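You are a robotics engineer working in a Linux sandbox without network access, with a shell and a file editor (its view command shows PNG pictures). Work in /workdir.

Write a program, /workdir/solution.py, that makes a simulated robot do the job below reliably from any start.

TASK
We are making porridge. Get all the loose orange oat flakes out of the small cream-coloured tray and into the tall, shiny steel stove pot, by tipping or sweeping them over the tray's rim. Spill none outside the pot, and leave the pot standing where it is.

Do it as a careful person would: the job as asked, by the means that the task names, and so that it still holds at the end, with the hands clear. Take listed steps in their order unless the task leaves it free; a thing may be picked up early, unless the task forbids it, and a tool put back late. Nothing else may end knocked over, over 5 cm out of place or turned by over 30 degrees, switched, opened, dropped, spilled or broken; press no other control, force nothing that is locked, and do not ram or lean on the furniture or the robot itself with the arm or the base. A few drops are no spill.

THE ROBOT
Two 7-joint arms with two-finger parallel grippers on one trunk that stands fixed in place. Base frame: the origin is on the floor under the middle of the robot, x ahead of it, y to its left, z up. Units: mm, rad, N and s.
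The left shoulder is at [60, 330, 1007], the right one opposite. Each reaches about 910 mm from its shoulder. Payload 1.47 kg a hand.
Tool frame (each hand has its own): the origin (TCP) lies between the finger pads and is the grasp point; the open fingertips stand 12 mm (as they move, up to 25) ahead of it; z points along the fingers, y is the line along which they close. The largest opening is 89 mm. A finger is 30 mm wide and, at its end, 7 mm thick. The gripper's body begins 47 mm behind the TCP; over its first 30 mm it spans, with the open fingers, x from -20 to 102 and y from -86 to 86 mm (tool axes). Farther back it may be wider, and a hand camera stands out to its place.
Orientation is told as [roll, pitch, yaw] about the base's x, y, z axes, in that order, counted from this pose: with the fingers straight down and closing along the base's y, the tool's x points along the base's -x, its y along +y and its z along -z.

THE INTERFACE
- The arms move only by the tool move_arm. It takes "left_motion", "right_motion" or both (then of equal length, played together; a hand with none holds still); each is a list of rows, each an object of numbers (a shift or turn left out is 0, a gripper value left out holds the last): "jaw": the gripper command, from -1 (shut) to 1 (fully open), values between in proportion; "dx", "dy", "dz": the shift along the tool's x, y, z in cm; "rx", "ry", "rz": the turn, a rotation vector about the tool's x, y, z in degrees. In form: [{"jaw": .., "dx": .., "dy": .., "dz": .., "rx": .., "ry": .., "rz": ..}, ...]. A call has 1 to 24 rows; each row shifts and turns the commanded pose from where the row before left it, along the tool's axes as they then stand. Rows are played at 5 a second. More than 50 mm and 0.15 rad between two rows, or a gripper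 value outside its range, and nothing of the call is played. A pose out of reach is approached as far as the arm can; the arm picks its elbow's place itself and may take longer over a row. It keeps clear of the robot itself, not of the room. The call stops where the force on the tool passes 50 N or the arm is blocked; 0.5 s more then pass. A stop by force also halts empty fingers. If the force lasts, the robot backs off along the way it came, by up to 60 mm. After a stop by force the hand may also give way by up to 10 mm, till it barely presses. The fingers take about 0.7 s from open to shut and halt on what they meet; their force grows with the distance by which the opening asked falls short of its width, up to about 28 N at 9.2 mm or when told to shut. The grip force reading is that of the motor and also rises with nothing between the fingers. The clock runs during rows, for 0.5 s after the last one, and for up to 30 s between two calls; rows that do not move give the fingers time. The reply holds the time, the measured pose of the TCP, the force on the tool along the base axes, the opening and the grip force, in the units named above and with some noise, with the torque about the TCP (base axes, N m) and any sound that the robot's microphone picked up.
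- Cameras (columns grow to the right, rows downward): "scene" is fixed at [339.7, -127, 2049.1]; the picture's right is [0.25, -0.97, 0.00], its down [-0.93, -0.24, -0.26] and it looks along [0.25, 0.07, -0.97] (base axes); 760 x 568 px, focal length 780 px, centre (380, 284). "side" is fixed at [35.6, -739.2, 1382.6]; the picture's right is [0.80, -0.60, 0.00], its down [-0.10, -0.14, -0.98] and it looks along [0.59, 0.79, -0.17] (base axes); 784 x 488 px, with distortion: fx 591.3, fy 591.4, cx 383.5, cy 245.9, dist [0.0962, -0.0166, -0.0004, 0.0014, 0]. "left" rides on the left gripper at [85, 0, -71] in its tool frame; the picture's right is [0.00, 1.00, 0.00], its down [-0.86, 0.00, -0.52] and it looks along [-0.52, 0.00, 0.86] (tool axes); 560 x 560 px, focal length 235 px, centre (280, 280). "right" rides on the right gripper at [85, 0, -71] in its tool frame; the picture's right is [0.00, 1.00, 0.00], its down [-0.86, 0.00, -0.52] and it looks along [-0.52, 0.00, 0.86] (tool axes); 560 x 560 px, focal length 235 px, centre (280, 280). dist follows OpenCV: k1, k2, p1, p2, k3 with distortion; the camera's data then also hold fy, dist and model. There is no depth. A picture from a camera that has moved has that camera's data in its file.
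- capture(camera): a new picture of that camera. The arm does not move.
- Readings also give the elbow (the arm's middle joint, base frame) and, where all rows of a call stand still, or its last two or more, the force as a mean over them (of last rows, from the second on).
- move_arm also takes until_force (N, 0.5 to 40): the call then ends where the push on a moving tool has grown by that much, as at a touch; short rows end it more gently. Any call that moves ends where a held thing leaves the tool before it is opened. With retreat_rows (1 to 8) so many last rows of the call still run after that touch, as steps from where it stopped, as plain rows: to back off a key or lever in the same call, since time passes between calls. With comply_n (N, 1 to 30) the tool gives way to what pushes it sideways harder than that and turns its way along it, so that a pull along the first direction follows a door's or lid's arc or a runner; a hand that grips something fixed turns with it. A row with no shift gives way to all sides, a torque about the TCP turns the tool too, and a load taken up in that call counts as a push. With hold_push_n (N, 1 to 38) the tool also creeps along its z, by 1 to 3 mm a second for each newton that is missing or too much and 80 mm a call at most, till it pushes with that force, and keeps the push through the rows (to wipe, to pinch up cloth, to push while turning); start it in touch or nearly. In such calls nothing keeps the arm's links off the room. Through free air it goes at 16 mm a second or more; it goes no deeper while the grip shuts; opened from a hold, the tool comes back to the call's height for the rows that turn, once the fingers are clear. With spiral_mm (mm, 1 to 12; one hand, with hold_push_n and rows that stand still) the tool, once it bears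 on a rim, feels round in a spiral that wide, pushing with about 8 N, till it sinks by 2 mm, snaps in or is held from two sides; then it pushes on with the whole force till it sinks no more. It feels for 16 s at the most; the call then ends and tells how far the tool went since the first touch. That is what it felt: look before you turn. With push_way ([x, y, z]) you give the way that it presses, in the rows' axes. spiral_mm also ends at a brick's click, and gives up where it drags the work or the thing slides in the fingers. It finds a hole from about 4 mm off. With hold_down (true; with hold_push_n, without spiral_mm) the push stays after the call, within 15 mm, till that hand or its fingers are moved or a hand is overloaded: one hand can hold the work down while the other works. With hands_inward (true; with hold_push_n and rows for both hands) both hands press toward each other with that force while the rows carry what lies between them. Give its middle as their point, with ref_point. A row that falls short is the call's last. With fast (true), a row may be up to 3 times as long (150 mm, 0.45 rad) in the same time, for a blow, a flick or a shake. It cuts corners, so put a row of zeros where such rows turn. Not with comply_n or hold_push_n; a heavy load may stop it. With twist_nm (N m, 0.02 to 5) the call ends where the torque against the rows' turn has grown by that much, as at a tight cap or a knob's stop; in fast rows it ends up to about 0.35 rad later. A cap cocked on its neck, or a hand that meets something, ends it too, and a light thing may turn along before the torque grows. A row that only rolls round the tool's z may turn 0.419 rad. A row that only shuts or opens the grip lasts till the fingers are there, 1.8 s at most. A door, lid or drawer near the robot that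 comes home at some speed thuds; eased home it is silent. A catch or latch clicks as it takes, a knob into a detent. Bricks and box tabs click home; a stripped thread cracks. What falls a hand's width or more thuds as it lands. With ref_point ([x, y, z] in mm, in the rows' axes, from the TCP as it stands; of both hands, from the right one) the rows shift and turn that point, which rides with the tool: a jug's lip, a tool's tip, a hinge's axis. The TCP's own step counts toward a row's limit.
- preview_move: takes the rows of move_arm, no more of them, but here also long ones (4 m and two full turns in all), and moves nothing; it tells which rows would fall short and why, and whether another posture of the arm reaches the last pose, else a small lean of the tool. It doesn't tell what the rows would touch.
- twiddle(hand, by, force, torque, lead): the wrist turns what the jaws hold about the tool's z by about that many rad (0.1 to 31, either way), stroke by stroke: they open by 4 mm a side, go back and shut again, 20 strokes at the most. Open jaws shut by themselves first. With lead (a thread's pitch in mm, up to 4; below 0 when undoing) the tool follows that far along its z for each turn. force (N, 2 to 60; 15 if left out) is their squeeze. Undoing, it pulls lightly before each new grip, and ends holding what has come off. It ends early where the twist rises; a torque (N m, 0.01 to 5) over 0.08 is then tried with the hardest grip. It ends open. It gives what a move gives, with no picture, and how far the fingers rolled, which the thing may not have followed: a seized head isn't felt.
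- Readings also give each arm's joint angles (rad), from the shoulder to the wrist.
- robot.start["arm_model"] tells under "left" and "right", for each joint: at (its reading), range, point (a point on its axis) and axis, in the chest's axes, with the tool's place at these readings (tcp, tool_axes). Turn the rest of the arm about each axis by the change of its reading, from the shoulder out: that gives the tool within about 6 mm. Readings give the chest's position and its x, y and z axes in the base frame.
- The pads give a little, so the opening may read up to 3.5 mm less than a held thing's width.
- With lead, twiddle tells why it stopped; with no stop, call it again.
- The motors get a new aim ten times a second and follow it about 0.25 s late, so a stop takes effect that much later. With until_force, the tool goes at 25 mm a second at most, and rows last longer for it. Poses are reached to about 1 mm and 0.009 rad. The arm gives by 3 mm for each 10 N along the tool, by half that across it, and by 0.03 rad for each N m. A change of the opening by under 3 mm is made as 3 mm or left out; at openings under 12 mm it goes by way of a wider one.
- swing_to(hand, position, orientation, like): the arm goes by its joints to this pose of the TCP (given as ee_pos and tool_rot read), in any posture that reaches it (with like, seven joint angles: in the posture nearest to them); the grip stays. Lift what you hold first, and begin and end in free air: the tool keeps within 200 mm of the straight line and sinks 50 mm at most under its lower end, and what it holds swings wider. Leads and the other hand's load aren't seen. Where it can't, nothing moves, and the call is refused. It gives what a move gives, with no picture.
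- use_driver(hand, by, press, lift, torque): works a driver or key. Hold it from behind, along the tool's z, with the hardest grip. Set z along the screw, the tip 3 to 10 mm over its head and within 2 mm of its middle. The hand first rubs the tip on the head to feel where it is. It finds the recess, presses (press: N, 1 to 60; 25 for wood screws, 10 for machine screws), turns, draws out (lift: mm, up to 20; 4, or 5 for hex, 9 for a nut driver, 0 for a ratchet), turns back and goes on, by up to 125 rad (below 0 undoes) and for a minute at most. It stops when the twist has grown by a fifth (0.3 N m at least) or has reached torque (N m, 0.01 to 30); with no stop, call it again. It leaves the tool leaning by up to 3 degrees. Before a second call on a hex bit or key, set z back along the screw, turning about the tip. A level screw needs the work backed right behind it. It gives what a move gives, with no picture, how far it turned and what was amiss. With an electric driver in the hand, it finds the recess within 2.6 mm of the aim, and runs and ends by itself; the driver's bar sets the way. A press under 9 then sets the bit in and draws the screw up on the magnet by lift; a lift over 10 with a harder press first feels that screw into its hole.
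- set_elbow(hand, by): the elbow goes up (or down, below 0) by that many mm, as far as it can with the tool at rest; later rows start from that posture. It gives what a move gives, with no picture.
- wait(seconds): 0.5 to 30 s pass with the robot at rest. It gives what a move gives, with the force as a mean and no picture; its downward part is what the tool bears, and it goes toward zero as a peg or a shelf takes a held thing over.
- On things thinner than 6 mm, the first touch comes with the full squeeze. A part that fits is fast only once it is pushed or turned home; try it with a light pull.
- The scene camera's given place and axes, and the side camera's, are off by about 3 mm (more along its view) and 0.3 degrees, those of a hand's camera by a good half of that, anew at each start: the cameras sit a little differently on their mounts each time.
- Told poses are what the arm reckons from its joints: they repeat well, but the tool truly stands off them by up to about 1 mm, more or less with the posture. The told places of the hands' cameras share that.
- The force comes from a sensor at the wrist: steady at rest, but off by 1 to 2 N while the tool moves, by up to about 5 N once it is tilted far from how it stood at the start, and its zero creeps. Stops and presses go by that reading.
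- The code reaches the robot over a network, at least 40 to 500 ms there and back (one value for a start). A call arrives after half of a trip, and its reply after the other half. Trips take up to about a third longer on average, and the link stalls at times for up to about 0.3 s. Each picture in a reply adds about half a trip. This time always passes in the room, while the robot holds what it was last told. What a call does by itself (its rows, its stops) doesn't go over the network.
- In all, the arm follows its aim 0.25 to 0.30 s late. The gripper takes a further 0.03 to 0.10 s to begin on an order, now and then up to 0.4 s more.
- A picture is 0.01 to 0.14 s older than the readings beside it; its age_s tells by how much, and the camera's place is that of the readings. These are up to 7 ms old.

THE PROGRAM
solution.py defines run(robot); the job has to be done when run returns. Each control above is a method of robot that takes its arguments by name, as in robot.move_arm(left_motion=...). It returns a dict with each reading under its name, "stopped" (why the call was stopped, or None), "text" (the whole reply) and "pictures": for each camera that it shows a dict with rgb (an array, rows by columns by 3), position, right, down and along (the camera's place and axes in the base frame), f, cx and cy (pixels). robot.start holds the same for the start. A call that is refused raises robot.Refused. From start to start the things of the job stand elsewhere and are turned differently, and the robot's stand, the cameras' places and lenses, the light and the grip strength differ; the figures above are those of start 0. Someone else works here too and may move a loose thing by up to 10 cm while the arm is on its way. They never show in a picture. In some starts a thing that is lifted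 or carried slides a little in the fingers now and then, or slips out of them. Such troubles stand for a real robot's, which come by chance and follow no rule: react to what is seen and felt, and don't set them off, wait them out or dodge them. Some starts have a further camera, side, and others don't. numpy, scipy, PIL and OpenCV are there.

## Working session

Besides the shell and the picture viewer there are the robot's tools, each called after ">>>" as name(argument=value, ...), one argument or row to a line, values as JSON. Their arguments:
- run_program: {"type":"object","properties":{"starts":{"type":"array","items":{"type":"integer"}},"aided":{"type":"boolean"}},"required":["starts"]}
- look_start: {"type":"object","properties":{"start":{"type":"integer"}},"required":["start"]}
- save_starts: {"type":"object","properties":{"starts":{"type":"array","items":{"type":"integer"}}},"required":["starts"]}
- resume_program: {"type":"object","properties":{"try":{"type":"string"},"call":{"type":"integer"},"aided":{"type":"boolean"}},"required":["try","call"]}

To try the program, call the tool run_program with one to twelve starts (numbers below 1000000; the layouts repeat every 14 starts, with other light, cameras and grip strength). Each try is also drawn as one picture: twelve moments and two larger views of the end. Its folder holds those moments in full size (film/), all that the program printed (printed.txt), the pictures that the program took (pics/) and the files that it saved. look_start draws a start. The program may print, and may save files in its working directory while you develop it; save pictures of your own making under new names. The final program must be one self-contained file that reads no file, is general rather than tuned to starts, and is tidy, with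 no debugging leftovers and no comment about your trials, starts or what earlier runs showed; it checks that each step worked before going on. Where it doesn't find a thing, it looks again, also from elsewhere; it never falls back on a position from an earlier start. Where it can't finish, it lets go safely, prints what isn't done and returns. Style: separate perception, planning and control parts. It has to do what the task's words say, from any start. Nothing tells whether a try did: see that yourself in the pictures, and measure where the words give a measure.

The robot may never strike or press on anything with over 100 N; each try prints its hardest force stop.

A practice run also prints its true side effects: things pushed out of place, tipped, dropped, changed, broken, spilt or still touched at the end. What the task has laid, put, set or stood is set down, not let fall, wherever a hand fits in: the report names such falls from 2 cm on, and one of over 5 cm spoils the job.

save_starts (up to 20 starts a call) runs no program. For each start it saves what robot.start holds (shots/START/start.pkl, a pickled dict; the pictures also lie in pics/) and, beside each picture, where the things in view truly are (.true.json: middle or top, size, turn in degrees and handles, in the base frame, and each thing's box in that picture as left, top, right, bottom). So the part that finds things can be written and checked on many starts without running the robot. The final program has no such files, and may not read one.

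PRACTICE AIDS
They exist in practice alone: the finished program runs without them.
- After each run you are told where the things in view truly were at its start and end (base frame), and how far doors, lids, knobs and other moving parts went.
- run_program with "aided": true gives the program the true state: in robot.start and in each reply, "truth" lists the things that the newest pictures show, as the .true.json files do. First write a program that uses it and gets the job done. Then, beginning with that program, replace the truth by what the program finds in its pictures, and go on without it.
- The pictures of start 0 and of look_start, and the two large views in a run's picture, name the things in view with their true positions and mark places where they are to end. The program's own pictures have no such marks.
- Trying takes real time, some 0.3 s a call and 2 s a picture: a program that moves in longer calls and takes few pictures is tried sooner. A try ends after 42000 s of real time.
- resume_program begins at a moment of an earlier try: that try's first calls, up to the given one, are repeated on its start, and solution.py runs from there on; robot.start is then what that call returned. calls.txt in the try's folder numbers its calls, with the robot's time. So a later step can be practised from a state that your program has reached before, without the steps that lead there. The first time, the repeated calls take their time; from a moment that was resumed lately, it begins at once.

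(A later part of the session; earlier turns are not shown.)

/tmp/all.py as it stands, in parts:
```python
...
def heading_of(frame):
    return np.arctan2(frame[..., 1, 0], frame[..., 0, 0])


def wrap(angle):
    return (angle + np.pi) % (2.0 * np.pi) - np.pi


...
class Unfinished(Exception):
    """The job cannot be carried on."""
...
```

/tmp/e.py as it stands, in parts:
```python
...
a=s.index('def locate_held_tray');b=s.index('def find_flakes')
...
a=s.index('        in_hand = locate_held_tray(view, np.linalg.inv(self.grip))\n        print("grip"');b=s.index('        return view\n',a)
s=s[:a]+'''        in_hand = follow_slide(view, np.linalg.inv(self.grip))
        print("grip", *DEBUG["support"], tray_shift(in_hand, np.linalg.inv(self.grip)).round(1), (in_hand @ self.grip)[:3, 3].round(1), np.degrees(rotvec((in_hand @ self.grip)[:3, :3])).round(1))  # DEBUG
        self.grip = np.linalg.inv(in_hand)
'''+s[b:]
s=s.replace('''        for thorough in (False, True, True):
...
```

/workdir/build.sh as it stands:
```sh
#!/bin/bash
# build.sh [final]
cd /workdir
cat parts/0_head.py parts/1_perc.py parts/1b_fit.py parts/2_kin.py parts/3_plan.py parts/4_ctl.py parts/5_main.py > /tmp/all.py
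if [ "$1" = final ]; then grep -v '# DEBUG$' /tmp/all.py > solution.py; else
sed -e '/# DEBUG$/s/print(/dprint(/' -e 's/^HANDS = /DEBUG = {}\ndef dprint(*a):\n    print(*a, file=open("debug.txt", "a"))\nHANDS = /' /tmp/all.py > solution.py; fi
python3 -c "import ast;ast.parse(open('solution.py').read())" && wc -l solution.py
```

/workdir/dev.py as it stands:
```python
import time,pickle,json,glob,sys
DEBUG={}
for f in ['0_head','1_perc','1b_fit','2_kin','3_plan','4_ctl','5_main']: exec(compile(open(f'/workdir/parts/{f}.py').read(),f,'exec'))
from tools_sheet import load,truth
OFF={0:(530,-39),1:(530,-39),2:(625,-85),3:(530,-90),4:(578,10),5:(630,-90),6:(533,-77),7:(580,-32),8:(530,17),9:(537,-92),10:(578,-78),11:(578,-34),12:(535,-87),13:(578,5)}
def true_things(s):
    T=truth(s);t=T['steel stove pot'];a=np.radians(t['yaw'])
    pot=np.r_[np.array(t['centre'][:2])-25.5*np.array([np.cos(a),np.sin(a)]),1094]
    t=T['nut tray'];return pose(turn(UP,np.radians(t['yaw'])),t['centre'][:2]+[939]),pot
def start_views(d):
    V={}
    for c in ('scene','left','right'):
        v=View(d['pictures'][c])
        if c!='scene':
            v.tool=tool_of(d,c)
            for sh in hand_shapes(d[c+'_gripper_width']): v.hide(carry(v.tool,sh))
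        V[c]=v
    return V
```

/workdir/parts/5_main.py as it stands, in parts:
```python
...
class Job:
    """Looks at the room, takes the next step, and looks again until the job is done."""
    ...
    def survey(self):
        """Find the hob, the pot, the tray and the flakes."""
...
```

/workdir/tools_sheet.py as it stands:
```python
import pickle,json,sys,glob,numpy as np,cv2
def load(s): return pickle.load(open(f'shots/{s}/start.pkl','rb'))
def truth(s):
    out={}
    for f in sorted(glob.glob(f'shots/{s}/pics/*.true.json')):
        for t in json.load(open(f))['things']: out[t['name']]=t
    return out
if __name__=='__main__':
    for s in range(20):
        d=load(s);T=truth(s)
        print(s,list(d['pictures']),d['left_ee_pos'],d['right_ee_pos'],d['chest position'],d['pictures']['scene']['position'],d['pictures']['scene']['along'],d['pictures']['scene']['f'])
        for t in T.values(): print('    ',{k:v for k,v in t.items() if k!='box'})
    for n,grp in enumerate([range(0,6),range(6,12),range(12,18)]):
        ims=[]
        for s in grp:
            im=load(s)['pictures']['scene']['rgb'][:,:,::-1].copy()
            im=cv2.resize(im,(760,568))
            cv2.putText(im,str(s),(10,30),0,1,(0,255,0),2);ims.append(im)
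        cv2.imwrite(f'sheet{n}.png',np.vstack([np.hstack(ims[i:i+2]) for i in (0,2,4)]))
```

```bash
cd /workdir && cat > t21.py <<'EOF'
# the survey as the program does it, on saved starts (first three views)
from dev import *
np.set_printoptions(suppress=True,precision=1,linewidth=200)
class Fake:
    def __init__(s,d): s.start=d;s.n=0
    def capture(s,camera): s.n+=1;return s.start
    def move_arm(s,**k): raise Unfinished('needs to move')
import builtins
for s in map(int,sys.argv[1:]):
    d=load(s);tray,pot=true_things(s);r=Fake(d);j=Job(r);pr=print;print=lambda *a:None
    try:
        j.survey();print=pr
        print(s,s%14,'views',r.n,'hob',j.room.hob[:2]-OFF[s%14],f"{DEBUG['hob']:.2f}/{DEBUG['hob2']:.2f}",'pot',(j.room.pot-pot)[:2],'tray',(j.tray-tray)[:2,3],round(np.degrees(wrap(2*(heading_of(j.tray)-heading_of(tray))))/2,1),DEBUG['support'],'end',j.flake_end,DEBUG['tint'],flush=True)
    except Unfinished as e: print=pr;print(s,s%14,'FAIL',e,j.tray is not None,f"{DEBUG['hob']:.2f}/{DEBUG['hob2']:.2f}",DEBUG.get('rim')[-9:],flush=True)
EOF
python3 t21.py $(seq 200 229) > /tmp/a.txt 2>&1 & python3 t21.py $(seq 230 259) > /tmp/b.txt 2>&1; wait; cat /tmp/a.txt /tmp/b.txt
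```

```text
survey 1 False False [588.  18. 904.] [ 743.7 -101.1 1094. ] [649.9 228.1] 128.8 1.0 0.89
200 4 views 1 hob [10.  8.] 2.04/1.15 pot [ 6.8 -0.4] tray [6.9 2.1] -0.2 1.0 end 1.0 0.89
survey 1 False False [634. -78. 904.] [ 758.  -277.8 1094. ] [755.    3.5] 51.8 -1.0 0.84
201 5 views 1 hob [ 4. 12.] 1.20/0.91 pot [3.4 5.6] tray [3.  6.5] -0.2 0.98 end -1.0 0.84
survey 1 False False [540. -86. 904.] [ 644.4 -181.1 1094. ] [686.2 107.5] 68.5 1.0 0.87
202 6 views 1 hob [ 7. -9.] 0.88/0.59 pot [ 6.4 -4.3] tray [ 8.2 -3.5] -0.5 0.98 end 1.0 0.87
survey 1 False False [586. -28. 904.] [ 670.1  -81.1 1094. ] [703.7 115.8] 86.8 -1.0 0.87
203 7 views 1 hob [6. 4.] 0.93/0.71 pot [5.5 6.1] tray [4.7 5.8] -0.2 0.95 end -1.0 0.87
survey 1 False False [532.  10. 904.] [ 736.   -75.3 1094. ] [644.1 161.4] 115.5 1.0 0.84
204 8 views 1 hob [ 2. -7.] 1.56/0.81 pot [ 0.6 -5.9] tray [ 0.1 -4.6] 0.5 0.98 end 1.0 0.84
survey 1 False False [534. -84. 904.] [ 644.4 -263.  1094. ] [638.5  99.9] 113.8 1.0 0.87
205 9 views 1 hob [-3.  8.] 1.29/0.77 pot [4.  1.6] tray [ 1.5 -0.1] 0.8 0.98 end 1.0 0.87
survey 1 False False [584. -92. 904.] [ 720.3 -138.9 1094. ] [688.7  92.9] 22.1 -1.0 0.93
206 10 views 1 hob [  6. -14.] 0.98/0.72 pot [ 4.3 -7. ] tray [ 1.7 -7.1] 0.1 0.97 end -1.0 0.93
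survey 1 False False [580. -30. 904.] [ 723.3  -77.9 1094. ] [732.  134.9] 71.7 -1.0 0.83
207 11 views 1 hob [2. 4.] 0.85/0.44 pot [-3.   3.2] tray [-1.   4.9] -0.3 0.99 end -1.0 0.83
survey 1 False False [524. -88. 904.] [ 699.2 -208.  1094. ] [627.2 144.5] 17.9 -1.0 0.88
208 12 views 1 hob [-11.  -1.] 1.27/0.67 pot [-8.2 -0.8] tray [-6.8 -4.5] -0.1 0.95 end -1.0 0.88
survey 1 False False [570.  20. 904.] [ 720.1 -103.3 1094. ] [618.6 153.2] 72.0 1.0 0.87
209 13 views 1 hob [-8. 15.] 1.74/0.99 pot [-7.4  3.4] tray [-10.4   4.2] 0.0 0.98 end 1.0 0.87
survey 1 False False [526. -32. 904.] [ 647.  -224.2 1094. ] [663.4 137.2] 79.4 -1.0 0.85
210 0 views 1 hob [-4.  7.] 1.27/0.71 pot [-5.5  1.8] tray [-5.6  2.2] -0.6 0.98 end -1.0 0.85
survey 1 False False [530. -30. 904.] [ 672.8 -122.1 1094. ] [633.5 163.6] 176.7 -1.0 0.92
211 1 views 1 hob [0. 9.] 0.73/0.44 pot [-2.8  3.9] tray [-0.5  5.6] -0.3 0.98 end -1.0 0.92
survey 1 False False [624. -86. 904.] [ 766.7 -223.  1094. ] [690.8 101.1] 165.5 1.0 0.83
212 2 views 1 hob [-1. -1.] 0.93/0.55 pot [-7.8 -3. ] tray [-9.2 -1.9] 0.5 0.99 end 1.0 0.83
survey 1 False False [530. -82. 904.] [ 741.6 -130.6 1094. ] [643.5 152.6] 8.2 -1.0 0.86
213 3 views 1 hob [0. 8.] 1.38/0.69 pot [-1.2 -0. ] tray [-1.5  0.6] 0.2 0.98 end -1.0 0.86
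survey 1 False False [582.  12. 904.] [ 737.3 -106.6 1094. ] [642.1 222.1] 128.9 1.0 0.89
214 4 views 1 hob [4. 2.] 1.62/0.94 pot [ 0.4 -5.9] tray [-0.9 -3.9] -0.1 0.95 end 1.0 0.89
survey 1 False False [632. -88. 904.] [ 756.7 -285.3 1094. ] [752.2  -4.9] 51.7 -1.0 0.89
215 5 views 1 hob [2. 2.] 1.31/0.83 pot [ 2.1 -2. ] tray [ 0.2 -1.9] -0.3 0.94 end -1.0 0.89
survey 1 False False [534. -90. 904.] [ 639.9 -185.3 1094. ] [679.6 104.4] 68.8 1.0 0.88
216 6 views 1 hob [  1. -13.] 1.00/0.76 pot [ 1.8 -8.5] tray [ 1.6 -6.6] -0.2 1.0 end 1.0 0.88
survey 1 False False [582. -42. 904.] [ 665.9  -94.3 1094. ] [699.  102.7] 86.8 -1.0 0.9
217 7 views 1 hob [  2. -10.] 1.79/1.01 pot [ 1.3 -7.1] tray [ 0.  -7.3] -0.2 0.99 end -1.0 0.9
survey 1 False False [530.  14. 904.] [ 731.8  -72.6 1094. ] [642.5 163.1] 115.5 1.0 1.07
218 8 views 1 hob [ 0. -3.] 1.73/0.95 pot [-3.5 -3.3] tray [-1.5 -2.9] 0.5 0.9 end 1.0 1.07
survey 1 False False [528. -86. 904.] [ 637.8 -265.4 1094. ] [633.4  99.5] 113.4 1.0 0.86
219 9 views 1 hob [-9.  6.] 1.09/0.56 pot [-2.5 -0.8] tray [-3.6 -0.5] 0.4 0.98 end 1.0 0.86
survey 1 False False [584. -84. 904.] [ 720.  -131.6 1094. ] [690.5 101.5] 21.6 -1.0 0.88
220 10 views 1 hob [ 6. -6.] 0.83/0.57 pot [4.  0.3] tray [3.5 1.5] -0.4 0.97 end -1.0 0.88
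survey 1 False False [578. -34. 904.] [ 721.5  -82.5 1094. ] [728.5 131. ] 71.3 -1.0 0.89
221 11 views 1 hob [0. 0.] 0.61/0.36 pot [-4.8 -0.4] tray [-4.5  1. ] -0.7 0.81 end -1.0 0.89
survey 1 False False [530. -80. 904.] [ 706.  -202.5 1094. ] [631.1 155.7] 18.3 -1.0 0.9
222 12 views 1 hob [-5.  7.] 1.53/0.80 pot [-1.3  4.8] tray [-2.9  6.7] 0.3 0.89 end -1.0 0.9
survey 1 False False [588.  14. 904.] [ 735.  -108.7 1094. ] [634.3 147.7] 72.1 1.0 0.82
223 13 views 1 hob [10.  9.] 1.58/0.88 pot [ 7.5 -1. ] tray [ 5.3 -1.3] 0.1 0.98 end 1.0 0.82
survey 1 False False [526. -36. 904.] [ 649.1 -227.4 1094. ] [662.8 132.4] 79.6 -1.0 0.94
224 0 views 1 hob [-4.  3.] 0.80/0.40 pot [-3.4 -1.4] tray [-6.2 -2.6] -0.4 0.98 end -1.0 0.94
survey 1 False False [532. -32. 904.] [ 673.7 -123.6 1094. ] [635.1 160.6] 177.0 -1.0 0.84
225 1 views 1 hob [2. 7.] 1.29/0.73 pot [-1.9  2.4] tray [1.1 2.6] -0.0 0.98 end -1.0 0.84
survey 1 False False [638. -84. 904.] [ 779.  -221.5 1094. ] [705.1 101.6] 165.6 1.0 0.88
226 2 views 1 hob [13.  1.] 1.73/1.08 pot [ 4.5 -1.5] tray [ 5.1 -1.4] 0.6 0.97 end 1.0 0.88
survey 1 False False [526. -80. 904.] [ 736.9 -127.7 1094. ] [638.4 155.6] 8.3 -1.0 0.86
227 3 views 1 hob [-4. 10.] 1.62/0.90 pot [-5.8  2.9] tray [-6.6  3.6] 0.3 0.98 end -1.0 0.86
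survey 1 False False [580.  14. 904.] [ 732.6 -103.4 1094. ] [642.3 223.7] 128.1 1.0 0.89
228 4 views 1 hob [2. 4.] 0.74/0.48 pot [-4.3 -2.7] tray [-0.7 -2.3] -0.9 0.9 end 1.0 0.89
survey 1 False False [634. -88. 904.] [ 757.7 -287.4 1094. ] [754.6  -6.6] 51.6 -1.0 0.91
229 5 views 1 hob [4. 2.] 1.56/0.92 pot [ 3.2 -4. ] tray [ 2.6 -3.6] -0.4 1.0 end -1.0 0.91
survey 1 False False [530. -72. 904.] [ 636.6 -169.  1094. ] [674.5 123.2] 69.0 1.0 0.95
230 6 views 1 hob [-3.  5.] 1.64/0.89 pot [-1.4  7.8] tray [-3.5 12.2] 0.0 0.97 end 1.0 0.95
survey 1 False False [584. -42. 904.] [ 669.1  -91.8 1094. ] [701.4 103.5] 86.7 -1.0 0.92
231 7 views 1 hob [  4. -10.] 0.94/0.76 pot [ 4.5 -4.6] tray [ 2.4 -6.5] -0.3 0.98 end -1.0 0.92
survey 1 False False [538.  14. 904.] [ 737.6  -71.8 1094. ] [649.7 165.4] 115.0 1.0 0.97
232 8 views 1 hob [ 8. -3.] 1.78/0.95 pot [ 2.2 -2.4] tray [ 5.7 -0.6] 0.0 0.96 end 1.0 0.97
survey 1 False False [530. -90. 904.] [ 640.  -270.6 1094. ] [636.4  93.8] 113.5 1.0 0.87
233 9 views 1 hob [-7.  2.] 0.92/0.53 pot [-0.4 -6. ] tray [-0.6 -6.2] 0.5 0.98 end 1.0 0.87
survey 1 False False [586. -80. 904.] [ 721.5 -129.5 1094. ] [691.2 103.7] 21.8 -1.0 0.87
234 10 views 1 hob [ 8. -2.] 0.69/0.38 pot [5.4 2.4] tray [4.2 3.7] -0.2 0.97 end -1.0 0.87
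survey 1 False False [580. -40. 904.] [ 723.   -86.2 1094. ] [731.3 124.9] 71.5 -1.0 0.85
235 11 views 1 hob [ 2. -6.] 1.34/0.67 pot [-3.3 -4. ] tray [-1.7 -5.1] -0.5 0.98 end -1.0 0.85
survey 1 False False [536. -86. 904.] [ 710.  -207.4 1094. ] [636.1 147. ] 18.3 -1.0 0.87
236 12 views 1 hob [1. 1.] 0.97/0.56 pot [ 2.6 -0.1] tray [ 2.1 -2. ] 0.3 0.98 end -1.0 0.87
survey 1 False False [578.  16. 904.] [ 725.9 -107.  1094. ] [624.7 147.8] 72.1 1.0 0.9
237 13 views 1 hob [ 0. 11.] 1.67/0.99 pot [-1.6  0.6] tray [-4.3 -1.2] 0.1 1.0 end 1.0 0.9
survey 1 False False [528. -32. 904.] [ 651.3 -224.5 1094. ] [665.9 138.7] 79.7 -1.0 0.93
238 0 views 1 hob [-2.  7.] 2.08/1.21 pot [-1.2  1.5] tray [-3.1  3.7] -0.3 0.99 end -1.0 0.93
survey 1 False False [532. -32. 904.] [ 674.9 -124.1 1094. ] [634.4 161.3] 176.9 -1.0 0.89
239 1 views 1 hob [2. 7.] 1.76/0.94 pot [-0.7  2. ] tray [0.4 3.3] -0.1 0.94 end -1.0 0.89
survey 1 False False [628. -78. 904.] [ 768.6 -215.4 1094. ] [695.6 111.2] 165.0 1.0 0.85
240 2 views 1 hob [3. 7.] 0.98/0.59 pot [-5.9  4.6] tray [-4.4  8.2] 0.0 0.99 end 1.0 0.85
survey 1 False False [528. -88. 904.] [ 738.7 -135.  1094. ] [639.9 148.3] 8.4 -1.0 0.89
241 3 views 1 hob [-2.  2.] 1.98/1.14 pot [-4.1 -4.4] tray [-5.1 -3.7] 0.4 0.8 end -1.0 0.89
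survey 1 False False [576.  16. 904.] [ 731.4 -101.8 1094. ] [637.1 225.1] 128.7 1.0 0.89
242 4 views 1 hob [-2.  6.] 1.39/0.85 pot [-5.5 -1.1] tray [-5.9 -0.9] -0.3 0.99 end 1.0 0.89
survey 1 False False [632. -94. 904.] [ 756.8 -292.8 1094. ] [753.2 -12.6] 51.8 -1.0 0.88
243 5 views 1 hob [ 2. -4.] 1.65/0.98 pot [ 2.3 -9.5] tray [ 1.2 -9.6] -0.2 1.0 end -1.0 0.88
survey 1 False False [536. -94. 904.] [ 640.7 -188.8 1094. ] [680.7 101.6] 68.9 1.0 0.88
244 6 views 1 hob [  3. -17.] 1.64/0.89 pot [  2.7 -11.9] tray [ 2.7 -9.4] -0.1 1.0 end 1.0 0.88
survey 3 False False [590. -34. 904.] [ 665.3  -84.7 1094. ] [707.  110.1] 86.9 -1.0 0.87
245 7 views 3 hob [10. -2.] 0.99/0.54 pot [0.7 2.6] tray [8.  0.1] -0.1 0.96 end -1.0 0.87
survey 1 False False [524.  20. 904.] [ 727.4  -65.3 1094. ] [637.3 169.4] 115.3 1.0 0.9
246 8 views 1 hob [-6.  3.] 1.59/0.86 pot [-8.  4.] tray [-6.7  3.4] 0.3 0.98 end 1.0 0.9
survey 1 False False [530. -76. 904.] [ 641.  -257.3 1094. ] [634.5 110. ] 113.9 1.0 0.89
247 9 views 1 hob [-7. 16.] 1.16/0.67 pot [0.6 7.3] tray [-2.5 10. ] 0.9 1.0 end 1.0 0.89
survey 1 False False [582. -86. 904.] [ 718.4 -136.  1094. ] [688.1  97.1] 21.8 -1.0 0.83
248 10 views 1 hob [ 4. -8.] 0.91/0.46 pot [ 2.3 -4.1] tray [ 1.1 -2.9] -0.2 0.99 end -1.0 0.83
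survey 1 False False [582. -34. 904.] [ 723.6  -82.6 1094. ] [732.5 128.5] 71.7 -1.0 0.88
249 11 views 1 hob [4. 0.] 0.78/0.47 pot [-2.7 -0.5] tray [-0.5 -1.5] -0.3 0.98 end -1.0 0.88
survey 1 False False [532. -88. 904.] [ 706.6 -208.6 1094. ] [633.  146.5] 18.1 -1.0 0.87
250 12 views 1 hob [-3. -1.] 1.42/0.75 pot [-0.7 -1.4] tray [-1.  -2.5] 0.1 0.88 end -1.0 0.87
survey 1 False False [582.  10. 904.] [ 729.9 -111.4 1094. ] [628.8 144.9] 72.0 1.0 0.9
251 13 views 1 hob [4. 5.] 1.35/0.92 pot [ 2.3 -3.8] tray [-0.2 -4.1] -0.0 0.94 end 1.0 0.9
survey 1 False False [536. -32. 904.] [ 657.4 -224.5 1094. ] [672.8 136.6] 79.6 -1.0 0.86
252 0 views 1 hob [6. 7.] 1.08/0.54 pot [4.9 1.5] tray [3.8 1.6] -0.4 0.97 end -1.0 0.86
survey 1 False False [544. -32. 904.] [ 684.9 -124.5 1094. ] [645.3 157.7] 177.3 -1.0 0.92
253 1 views 1 hob [14.  7.] 1.31/0.90 pot [9.4 1.6] tray [11.3 -0.3] 0.3 0.99 end -1.0 0.92
survey 3 False False [634. -82. 904.] [ 773.5 -227.1 1094. ] [701.7  96.8] 165.1 1.0 0.86
254 2 views 3 hob [9. 3.] 1.31/1.01 pot [-1.  -7.1] tray [ 1.7 -6.2] 0.1 1.0 end 1.0 0.86
survey 1 False False [536. -86. 904.] [ 745.9 -134.1 1094. ] [649.5 150.6] 7.9 -1.0 0.88
255 3 views 1 hob [6. 4.] 1.80/0.98 pot [ 3.1 -4.5] tray [ 4.5 -1.4] -0.1 0.99 end -1.0 0.88
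survey 1 False False [582.  16. 904.] [ 738.9 -102.3 1094. ] [643.9 224.7] 128.8 1.0 0.91
256 4 views 1 hob [4. 6.] 1.26/0.76 pot [ 2.  -1.6] tray [ 0.9 -1.3] -0.2 0.97 end 1.0 0.91
survey 1 False False [634. -94. 904.] [ 760.1 -291.6 1094. ] [754.6 -14.8] 52.3 -1.0 0.95
257 5 views 1 hob [ 4. -4.] 1.41/0.85 pot [ 5.5 -8.3] tray [  2.6 -11.8] 0.3 0.97 end -1.0 0.95
survey 1 False False [532. -90. 904.] [ 637.4 -183.9 1094. ] [677.9 105.4] 68.9 1.0 0.9
258 6 views 1 hob [ -1. -13.] 1.18/0.69 pot [-0.6 -7.1] tray [-0.1 -5.6] -0.1 1.0 end 1.0 0.9
survey 1 False False [578. -36. 904.] [ 663.7  -89.6 1094. ] [695.5 108.9] 86.9 -1.0 0.92
259 7 views 1 hob [-2. -4.] 1.09/0.86 pot [-0.9 -2.4] tray [-3.5 -1.1] -0.1 0.96 end -1.0 0.92
```

```bash
cd /workdir && ./build.sh final && awk 'length>120{print FILENAME": "FNR": "length": "$0}' solution.py; python3 - <<'EOF'
import ast,re,collections
src=open('solution.py').read();t=ast.parse(src)
names=[]
for n in ast.walk(t):
    if isinstance(n,(ast.FunctionDef,ast.ClassDef)): names.append(n.name)
for n in t.body:
    if isinstance(n,ast.Assign):
        for x in ast.walk(n.targets[0]):
            if isinstance(x,ast.Name): names.append(x.id)
    if isinstance(n,(ast.Import,ast.ImportFrom)): names+= [a.asname or a.name for a in n.names]
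for n in set(names):
    if len(re.findall(r'\b'+n+r'\b',src))<2: print('unused',n)
# unused locals / args
for f in ast.walk(t):
    if isinstance(f,ast.FunctionDef):
        st={x.id for x in ast.walk(f) if isinstance(x,ast.Name) and isinstance(x.ctx,ast.Store)}|{a.arg for a in f.args.args}
        ld={x.id for x in ast.walk(f) if isinstance(x,ast.Name) and isinstance(x.ctx,ast.Load)}
        if st-ld-{'_','self'}: print(f.name,st-ld)
EOF
grep -n DEBUG solution.py; sed -n '/^# Control/,$p' solution.py | sed -n '85,460p'
```

```text
1413 solution.py
solution.py: 290: 123:         four = [moved(ends, s * half[0] * length) for s in (-1, 1)] + [moved(flanks, s * half[1] * width) for s in (-1, 1)]
solution.py: 331: 123:     inner, outer = (view.sample(view.colour, pixels + side * reach * steps) / cream.astype(np.float32) for side in (-1, 1))
solution.py: 612: 123:         gaps = np.minimum.reduce([self.fixture_distance(centres), self.pot_distance(centres), centres[..., 2] - WORKTOP_Z])
solution.py: 1007: 124:         self.mounts = {hand: np.linalg.inv(self.tool(hand)) @ camera_frame(robot.start["pictures"][hand]) for hand in HANDS}
aim {'_', 'cost'}
        return self.readings["stopped"]

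    def try_move(self, hand, path, speed, **options):
        """Lead the tool through these poses; gives why it didn't get there, or None."""
        for poses in pace([self.tool(hand), *path], speed):
            rows = [row_between(a, b) for a, b in zip([self.tool(hand)] + poses, poses)]
            stopped = self.play(hand, rows, **options)
            if stopped:
                return stopped
        distance, angle = gap(self.tool(hand), path[-1])
        return "the arm fell short" if distance > 6.0 or angle > 0.05 else None

    def set_jaws(self, hand, opening):
        self.play(hand, [{"jaw": 2.0 * opening / MAX_OPENING - 1.0}, {}, {}])


APPROACH_OPENING = 28.0
LEAST_DEPTH = 11.0
FLAKE_AREA = 15
SPILL_CELLS = 10
POUR_STAGES = np.radians([55.0, 70.0, 80.0, 92.0, 104.0, 118.0])
UTMOST_TILTS = np.radians([155.0, 150.0, 145.0, 140.0])


def tray_shift(a, b):
    """How far any corner of the tray lies from where it does in the other pose."""
    corners = box_corners(*np.outer(TRAY_HALF, (-1, 1)), (0.0,))
    return np.linalg.norm(carry(a, corners) - carry(b, corners), axis=1).max()


def turned_like(tray, other):
    """Of the two frames that fit the tray, the one whose x points the way of the other's."""
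    return tray if tray[:3, 0] @ other[:3, 0] > 0.0 else tray @ pose(turn(UP, np.pi))


class Handling:
    """One hand takes the tray, pours from it or moves it, and sets it down."""

    def __init__(self, job, plan):
        self.job, self.body, self.plan = job, job.body, plan
        self.hand, self.arm = plan.hand, job.arms[plan.hand]
        self.grip = plan.grasp.tool
        self.poured = False

    @property
    def tool(self):
        return self.body.tool(self.hand)

    @property
    def posture(self):
        return self.body.posture(self.hand)

    @property
    def holding(self):
        return TRAY_WALL - 2.2 < self.body.opening(self.hand) < APPROACH_OPENING / 2.0

    @property
    def tray(self):
        """The pose of the tray while it is held."""
        return self.tool @ np.linalg.inv(self.grip)

    def try_move(self, path, speed, **options):
        return self.body.try_move(self.hand, path, speed, **options)

    def move(self, path, speed, **options):
        trouble = self.try_move(path, speed, **options)
        if trouble:
            raise Upset(trouble)

    def carry_out(self):
        self.approach()
        try:
            self.take()
            if self.plan.pour is None:
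                self.skim(self.plan.goal)
            else:
                self.empty()
        finally:
            self.let_go()

    def approach(self):
        """Bring the open fingers high over the tray, and see that it and the pot are still in place."""
        self.body.set_jaws(self.hand, APPROACH_OPENING)
        raised = lift_path(self.arm, self.job.room, self.job.tray @ self.grip)[-1]
        self.move(crossing(self.arm, self.tool, raised, spin_between(self.tool, raised, self.plan.roll)), BRISK)
        view = self.body.view(self.hand)
        self.confirm_tray(view, 28.0)
        view.hide_tray(self.job.tray)
        self.job.confirm_pot(view)

    def confirm_tray(self, view, tolerance):
        tray = locate_standing_tray(view, self.job.tray)
        if tray is None or tray_shift(tray, self.job.tray) > tolerance:
            raise Upset("the tray is not where it was")
        self.job.tray = tray

    def take(self):
        """Lower the fingers astride the wall, shut them, and lift the tray just clear."""
        self.move(lift_path(self.arm, self.job.room, self.job.tray @ self.grip)[::-1], STEADY)
        self.confirm_tray(self.body.view(self.hand), 12.0)
        held = self.job.tray @ self.grip
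        self.move([shifted(held, UP * (HOVER - 10.0)), held], GENTLE, until_force=6.0)
        self.body.set_jaws(self.hand, 0.0)
        if not self.holding:
            raise Upset("the fingers missed the tray's wall")
        self.calibrate()
        self.job.note_home(self.tray)
        self.move([shifted(self.tool, UP * SKIM)], GENTLE)
        self.check_grip()

    def calibrate(self):
        """The tray stands level with its wall between the pads: what the camera sees otherwise is its own error."""
        view = self.body.view(self.hand)
        in_hand = locate_held_tray(view, np.linalg.inv(self.grip))
        if in_hand is None:
            raise Upset("the tray is not seen between the fingers")
        tray, closing = view.tool @ in_hand, view.tool[:3, 1]
        error = UP * (WORKTOP_Z + TRAY_HEIGHT - tray[2, 3]) - closing * (in_hand @ self.grip)[1, 3]
        if np.linalg.norm(error) > 10.0:
            raise Upset("the tray does not sit in the fingers as it should")
        self.body.mount_errors[self.hand] += view.frame[:3, :3].T @ error
        standing = standing_tray(*(tray[:3, 3] + error)[:2], heading_of(view.tool @ np.linalg.inv(self.grip)))
        self.grip = np.linalg.inv(standing) @ view.tool

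    def follow_grip(self):
        """Look at the held tray and follow it where it has slid; gives the view."""
        view = self.body.view(self.hand)
        in_hand = follow_slide(view, np.linalg.inv(self.grip))
        self.grip = np.linalg.inv(in_hand)
        return view

    def check_grip(self):
        """Make sure that the tray is still held, and firmly if it has yet to be poured from; gives the view."""
        if not self.holding:
            raise Upset("the tray has left the fingers")
        view = self.follow_grip()
        if not self.poured and finger_depth(self.grip) < LEAST_DEPTH:
            raise Upset("the tray is sliding out of the fingers")
        return view

    def skim(self, goal):
        """Carry the tray just above the worktop to over the goal."""
        tray = standing_tray(*self.tray[:2, 3], heading_of(self.tray))
        self.move(skim_path(tray, goal) @ self.grip, SKIMMING)
        self.check_grip()

    def empty(self):
        """Carry the tray to the pot and tip it till no flake is left in it."""
        self.move(lift_path(self.arm, self.job.room, shifted(self.tool, -UP * SKIM)), STEADY)
        self.check_grip()
        pour = self.aim()
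        for _ in range(3):
            try:
                self.tip(pour)
            finally:
                self.job.emptied = self.holding and len(find_flakes(self.follow_grip(), self.tray)) < FLAKE_AREA
            if self.job.emptied or not self.holding:
                return

    def aim(self):
        """Bring the tray over the pot at the aiming tilt, following the pot if it has moved; gives the pour."""
        for _ in range(4):
            trial = Trial(self.arm, self.job.room, self.posture[None])
            pours = plan_pours(trial, self.tool, self.plan.grasp, self.grip, self.job.flake_end)
            cost, pour = min(pours, key=lambda option: option[0], default=(np.inf, None))
            if pour is None:
                raise Upset("the pot cannot be reached with this grasp")
            planned = self.job.room.pot
            goal = self.pour_path(pour, planned, [AIM_TILT])[0]
            self.move(crossing(self.arm, self.tool, goal, spin_between(self.tool, goal)), STEADY)
            if not self.sight_pot():
                self.peek(pour)
            if np.linalg.norm(self.job.room.pot - planned) < 20.0:
                return pour
        raise Upset("the pot keeps moving")

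    def sight_pot(self):
        """Check the grip and measure the pot in the same picture; tells whether the pot was seen."""
        view = self.check_grip()
        view.hide_tray(self.tray)
        pot = follow_pot(view, self.job.room.hob, self.job.room.pot)
        if pot is not None:
            self.job.room = replace(self.job.room, pot=pot)
        return pot is not None

    def peek(self, pour):
        """Hold the tray aside where it hides the pot from the camera."""
        start = self.tool
        for way, distance in ((np.pi, 50.0), (np.pi / 2.0, 70.0), (-np.pi / 2.0, 70.0)):
            aside = distance * np.array([np.cos(pour.heading + way), np.sin(pour.heading + way), 0.2])
            self.move([drawn_in(self.arm, shifted(start, aside))], STEADY)
            if self.sight_pot():
                return
        raise Upset("the pot is not seen from the hand")

    def pour_path(self, pour, pot, tilts):
        tilts = np.asarray(tilts)
        return pour_path(self.arm, pour.poses(pot, tilts), tilts, self.grip)

    def tip(self, pour):
        """Tip the tray in stages, looking between them, and come back to the aiming tilt."""
        pot, tilt = self.job.room.pot, AIM_TILT
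        try:
            self.move(self.pour_path(pour, pot, [tilt]), GENTLE)
            for goal in (*POUR_STAGES, self.utmost_tilt(pour)):
                path = self.pour_path(pour, pot, np.linspace(tilt, goal, 7))[1:]
                self.poured |= goal > DIP_TILT
                self.move(path, TRICKLE if CENTRED_TILT < goal < FULL_TILT else SLOW, until_force=6.0)
                tilt = goal
                if tilt < np.pi / 2.0:
                    self.sight_pot()
                else:
                    self.check_grip()
                if np.linalg.norm(self.job.room.pot - pot) > 20.0:
                    raise Upset("the pot has moved")
                pot = self.job.room.pot
        finally:
            self.tip_back(pour, pot)

    def tip_back(self, pour, pot):
        """Come back to the aiming tilt, above the way in, and higher still if the tray touches the pot."""
        for lift in (12.0, 30.0):
            tilts = np.linspace(np.arccos(np.clip(self.tray[2, 2], -1.0, 1.0)), AIM_TILT, 12)
            path = shifted(self.pour_path(pour, pot, tilts), UP * lift)
            if self.try_move([shifted(self.tool, UP * 12.0), *path], STEADY, until_force=8.0) is None:
                return

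    def utmost_tilt(self, pour):
        """The greatest tilt that the arm can go on to."""
        room = self.job.room
        for utmost in UTMOST_TILTS:
            path = self.pour_path(pour, room.pot, np.linspace(AIM_TILT, utmost, 12))
            if np.isfinite(Trial(self.arm, room, self.posture[None]).follow(path, self.grip).cost[0]):
                return utmost
        return FULL_TILT

    def bring_back(self):
        """Carry the tray from high up to over where it was taken, or as near to there as is free; gives that place."""
        place = landing_place(self.arm, self.posture, self.job.room, self.job.tray, self.grip)
        way_up = lift_path(self.arm, self.job.room, place @ self.grip)
        self.try_move(free_way(self.arm, self.posture, way_up[-1])[0], STEADY)
        if self.holding:
            self.try_move(way_up[::-1], STEADY)
        return place

    def set_down(self):
        """Lower the tray, level, till the worktop bears it."""
        high = self.tray[2, 3] > WORKTOP_Z + TRAY_HEIGHT + HOVER
        place = self.bring_back() if high else self.tray
        self.job.tray = standing_tray(*place[:2, 3], heading_of(place))
        for height, speed, force in ((SKIM, GENTLE, 4.0), (-8.0, TRICKLE, 3.0)):
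            if self.holding:
                self.follow_grip()
                self.try_move([shifted(self.job.tray @ self.grip, UP * height)], speed, until_force=force)

    def let_go(self):
        """Set the tray down if it is held, open the fingers and take the hand straight up."""
        if self.holding:
            self.set_down()
        self.body.set_jaws(self.hand, APPROACH_OPENING)
        rise = max(self.job.room.carry_height - self.tool[2, 3], 10.0)
        way_up = [shifted(self.tool, UP * min(rise, HOVER)), drawn_in(self.arm, shifted(self.tool, UP * rise))]
        self.try_move(way_up, STEADY)


class Job:
    """Looks at the room, takes the next step, and looks again until the job is done."""

    def __init__(self, robot):
        self.body = Body(robot)
        self.arms = {hand: Arm(robot.start, hand) for hand in HANDS}
        self.parked, self.setbacks = set(), []
        self.room = self.tray = self.home = None
        self.flake_end, self.emptied, self.spilt = 0.0, False, False

    def do(self):
        for _ in range(10):
            self.survey()
            plan = self.next_step()
            if plan is None:
                return
            self.park(*(hand for hand in HANDS if hand != plan.hand))
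            self.parked.discard(plan.hand)
            try:
                Handling(self, plan).carry_out()
            except Upset as upset:
                self.setbacks.append((plan.hand, plan.grasp.site))
                print(f"Looking again: {upset}.")
            self.park(plan.hand)
        raise Unfinished("it went wrong too often")

    def park(self, *hands):
        for hand in hands:
            if hand not in self.parked:
                self.body.try_move(hand, parking_way(self.arms[hand], self.body.posture(hand)), BRISK)
                self.parked.add(hand)

    def views(self):
        """Views of the hob from ever more places."""
        for camera in ("scene", *HANDS):
            yield self.body.view(camera)
        for hand in HANDS:
            self.park(*HANDS)
            yield self.body.view("scene")
            self.parked.discard(hand)
            self.body.try_move(hand, lookout_way(self.arms[hand], self.body.posture(hand)), BRISK)
            view = self.body.view(hand)
            self.park(hand)
            yield view

    def survey(self):
        """Find the hob, the pot, the tray and the flakes."""
        hob = self.room and self.room.hob
        tray = pot = None
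        views, searched = [], 0
        for view in self.views():
            views.append(view)
            hob = find_hob(views) if hob is None else hob
            if hob is None:
                continue
            for fresh in views[searched:]:
                tray = self.seek_tray(fresh, hob) if tray is None else tray
                pot = find_pot(fresh, hob, open_cells(hob)) if pot is None else pot
            searched = len(views)
            if tray is not None and pot is not None:
                self.room = Room(hob, pot)
                self.spilt = self.emptied and len(find_spill(view, hob, pot, tray)) >= SPILL_CELLS
                return
        raise Unfinished(f"the {'hob' if hob is None else 'tray' if tray is None else 'pot'} was not found")

    def seek_tray(self, view, hob):
        """Note where the tray stands and at which end its flakes lie; gives its pose, or None."""
        tray = find_tray(view, open_cells(hob))
        if tray is None:
            return None
        self.tray = tray if self.tray is None else turned_like(tray, self.tray)
        flakes = find_flakes(view, self.tray)
        self.emptied = self.emptied and len(flakes) < FLAKE_AREA
        self.flake_end = np.sign(flakes[:, 0].mean()) if len(flakes) >= FLAKE_AREA else 0.0
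        return self.tray

    def confirm_pot(self, view):
        """Make sure that the pot is not seen elsewhere, in this view or else in the scene camera's."""
        pot = follow_pot(view, self.room.hob, self.room.pot)
        if pot is None:
            pot = follow_pot(self.body.view("scene"), self.room.hob, self.room.pot)
        if pot is not None and np.linalg.norm(pot - self.room.pot) > 25.0:
            raise Upset("the pot is not where it was")

    def note_home(self, tray):
        """The tray belongs where it is first taken up."""
        if self.home is None:
            self.home = standing_tray(*tray[:2, 3], heading_of(tray))

    def next_step(self):
        """The plan for what is to be done next, or None when all is done."""
        postures = {hand: self.body.posture(hand) for hand in HANDS}
        planner = Planner(self.arms, postures, self.room, self.flake_end, self.setbacks)
        if not self.emptied:
            plan = planner.next_step(self.tray)
            if plan is None:
                raise Unfinished("no way was found to tip the tray into the pot")
            return plan
        if self.home is None or tray_shift(self.tray, self.home) < 35.0:
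            return None
        plan = cheapest(planner.transfers(self.tray, self.home[None]))
        if plan is None:
            raise Unfinished("no way was found to put the tray back")
        return plan


def run(robot):
    job = Job(robot)
    try:
        job.do()
    except (Unfinished, robot.Refused) as trouble:
```

```bash
cd /workdir && wc -l solution.py parts/*.py && cat build.sh && awk 'length>120{print FILENAME": "FNR": "length}' parts/*.py
```

```text
  1413 solution.py
   115 parts/0_head.py
   183 parts/1_perc.py
   220 parts/1b_fit.py
    51 parts/2_kin.py
   387 parts/3_plan.py
   103 parts/4_ctl.py
   377 parts/5_main.py
  2849 total
#!/bin/bash
# build.sh [final]
cd /workdir
cat parts/0_head.py parts/1_perc.py parts/1b_fit.py parts/2_kin.py parts/3_plan.py parts/4_ctl.py parts/5_main.py > /tmp/all.py
if [ "$1" = final ]; then grep -v '# DEBUG$' /tmp/all.py > solution.py; else
sed -e '/# DEBUG$/s/print(/dprint(/' -e 's/^HANDS = /DEBUG = {}\ndef dprint(*a):\n    print(*a, file=open("debug.txt", "a"))\nHANDS = /' /tmp/all.py > solution.py; fi
python3 -c "import ast;ast.parse(open('solution.py').read())" && wc -l solution.py
parts/1_perc.py: 176: 123
parts/1b_fit.py: 35: 123
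parts/1b_fit.py: 200: 157
parts/3_plan.py: 54: 123
parts/4_ctl.py: 62: 124
parts/4_ctl.py: 87: 276
parts/5_main.py: 77: 149
parts/5_main.py: 104: 168
parts/5_main.py: 115: 261
parts/5_main.py: 271: 213
parts/5_main.py: 320: 189
```

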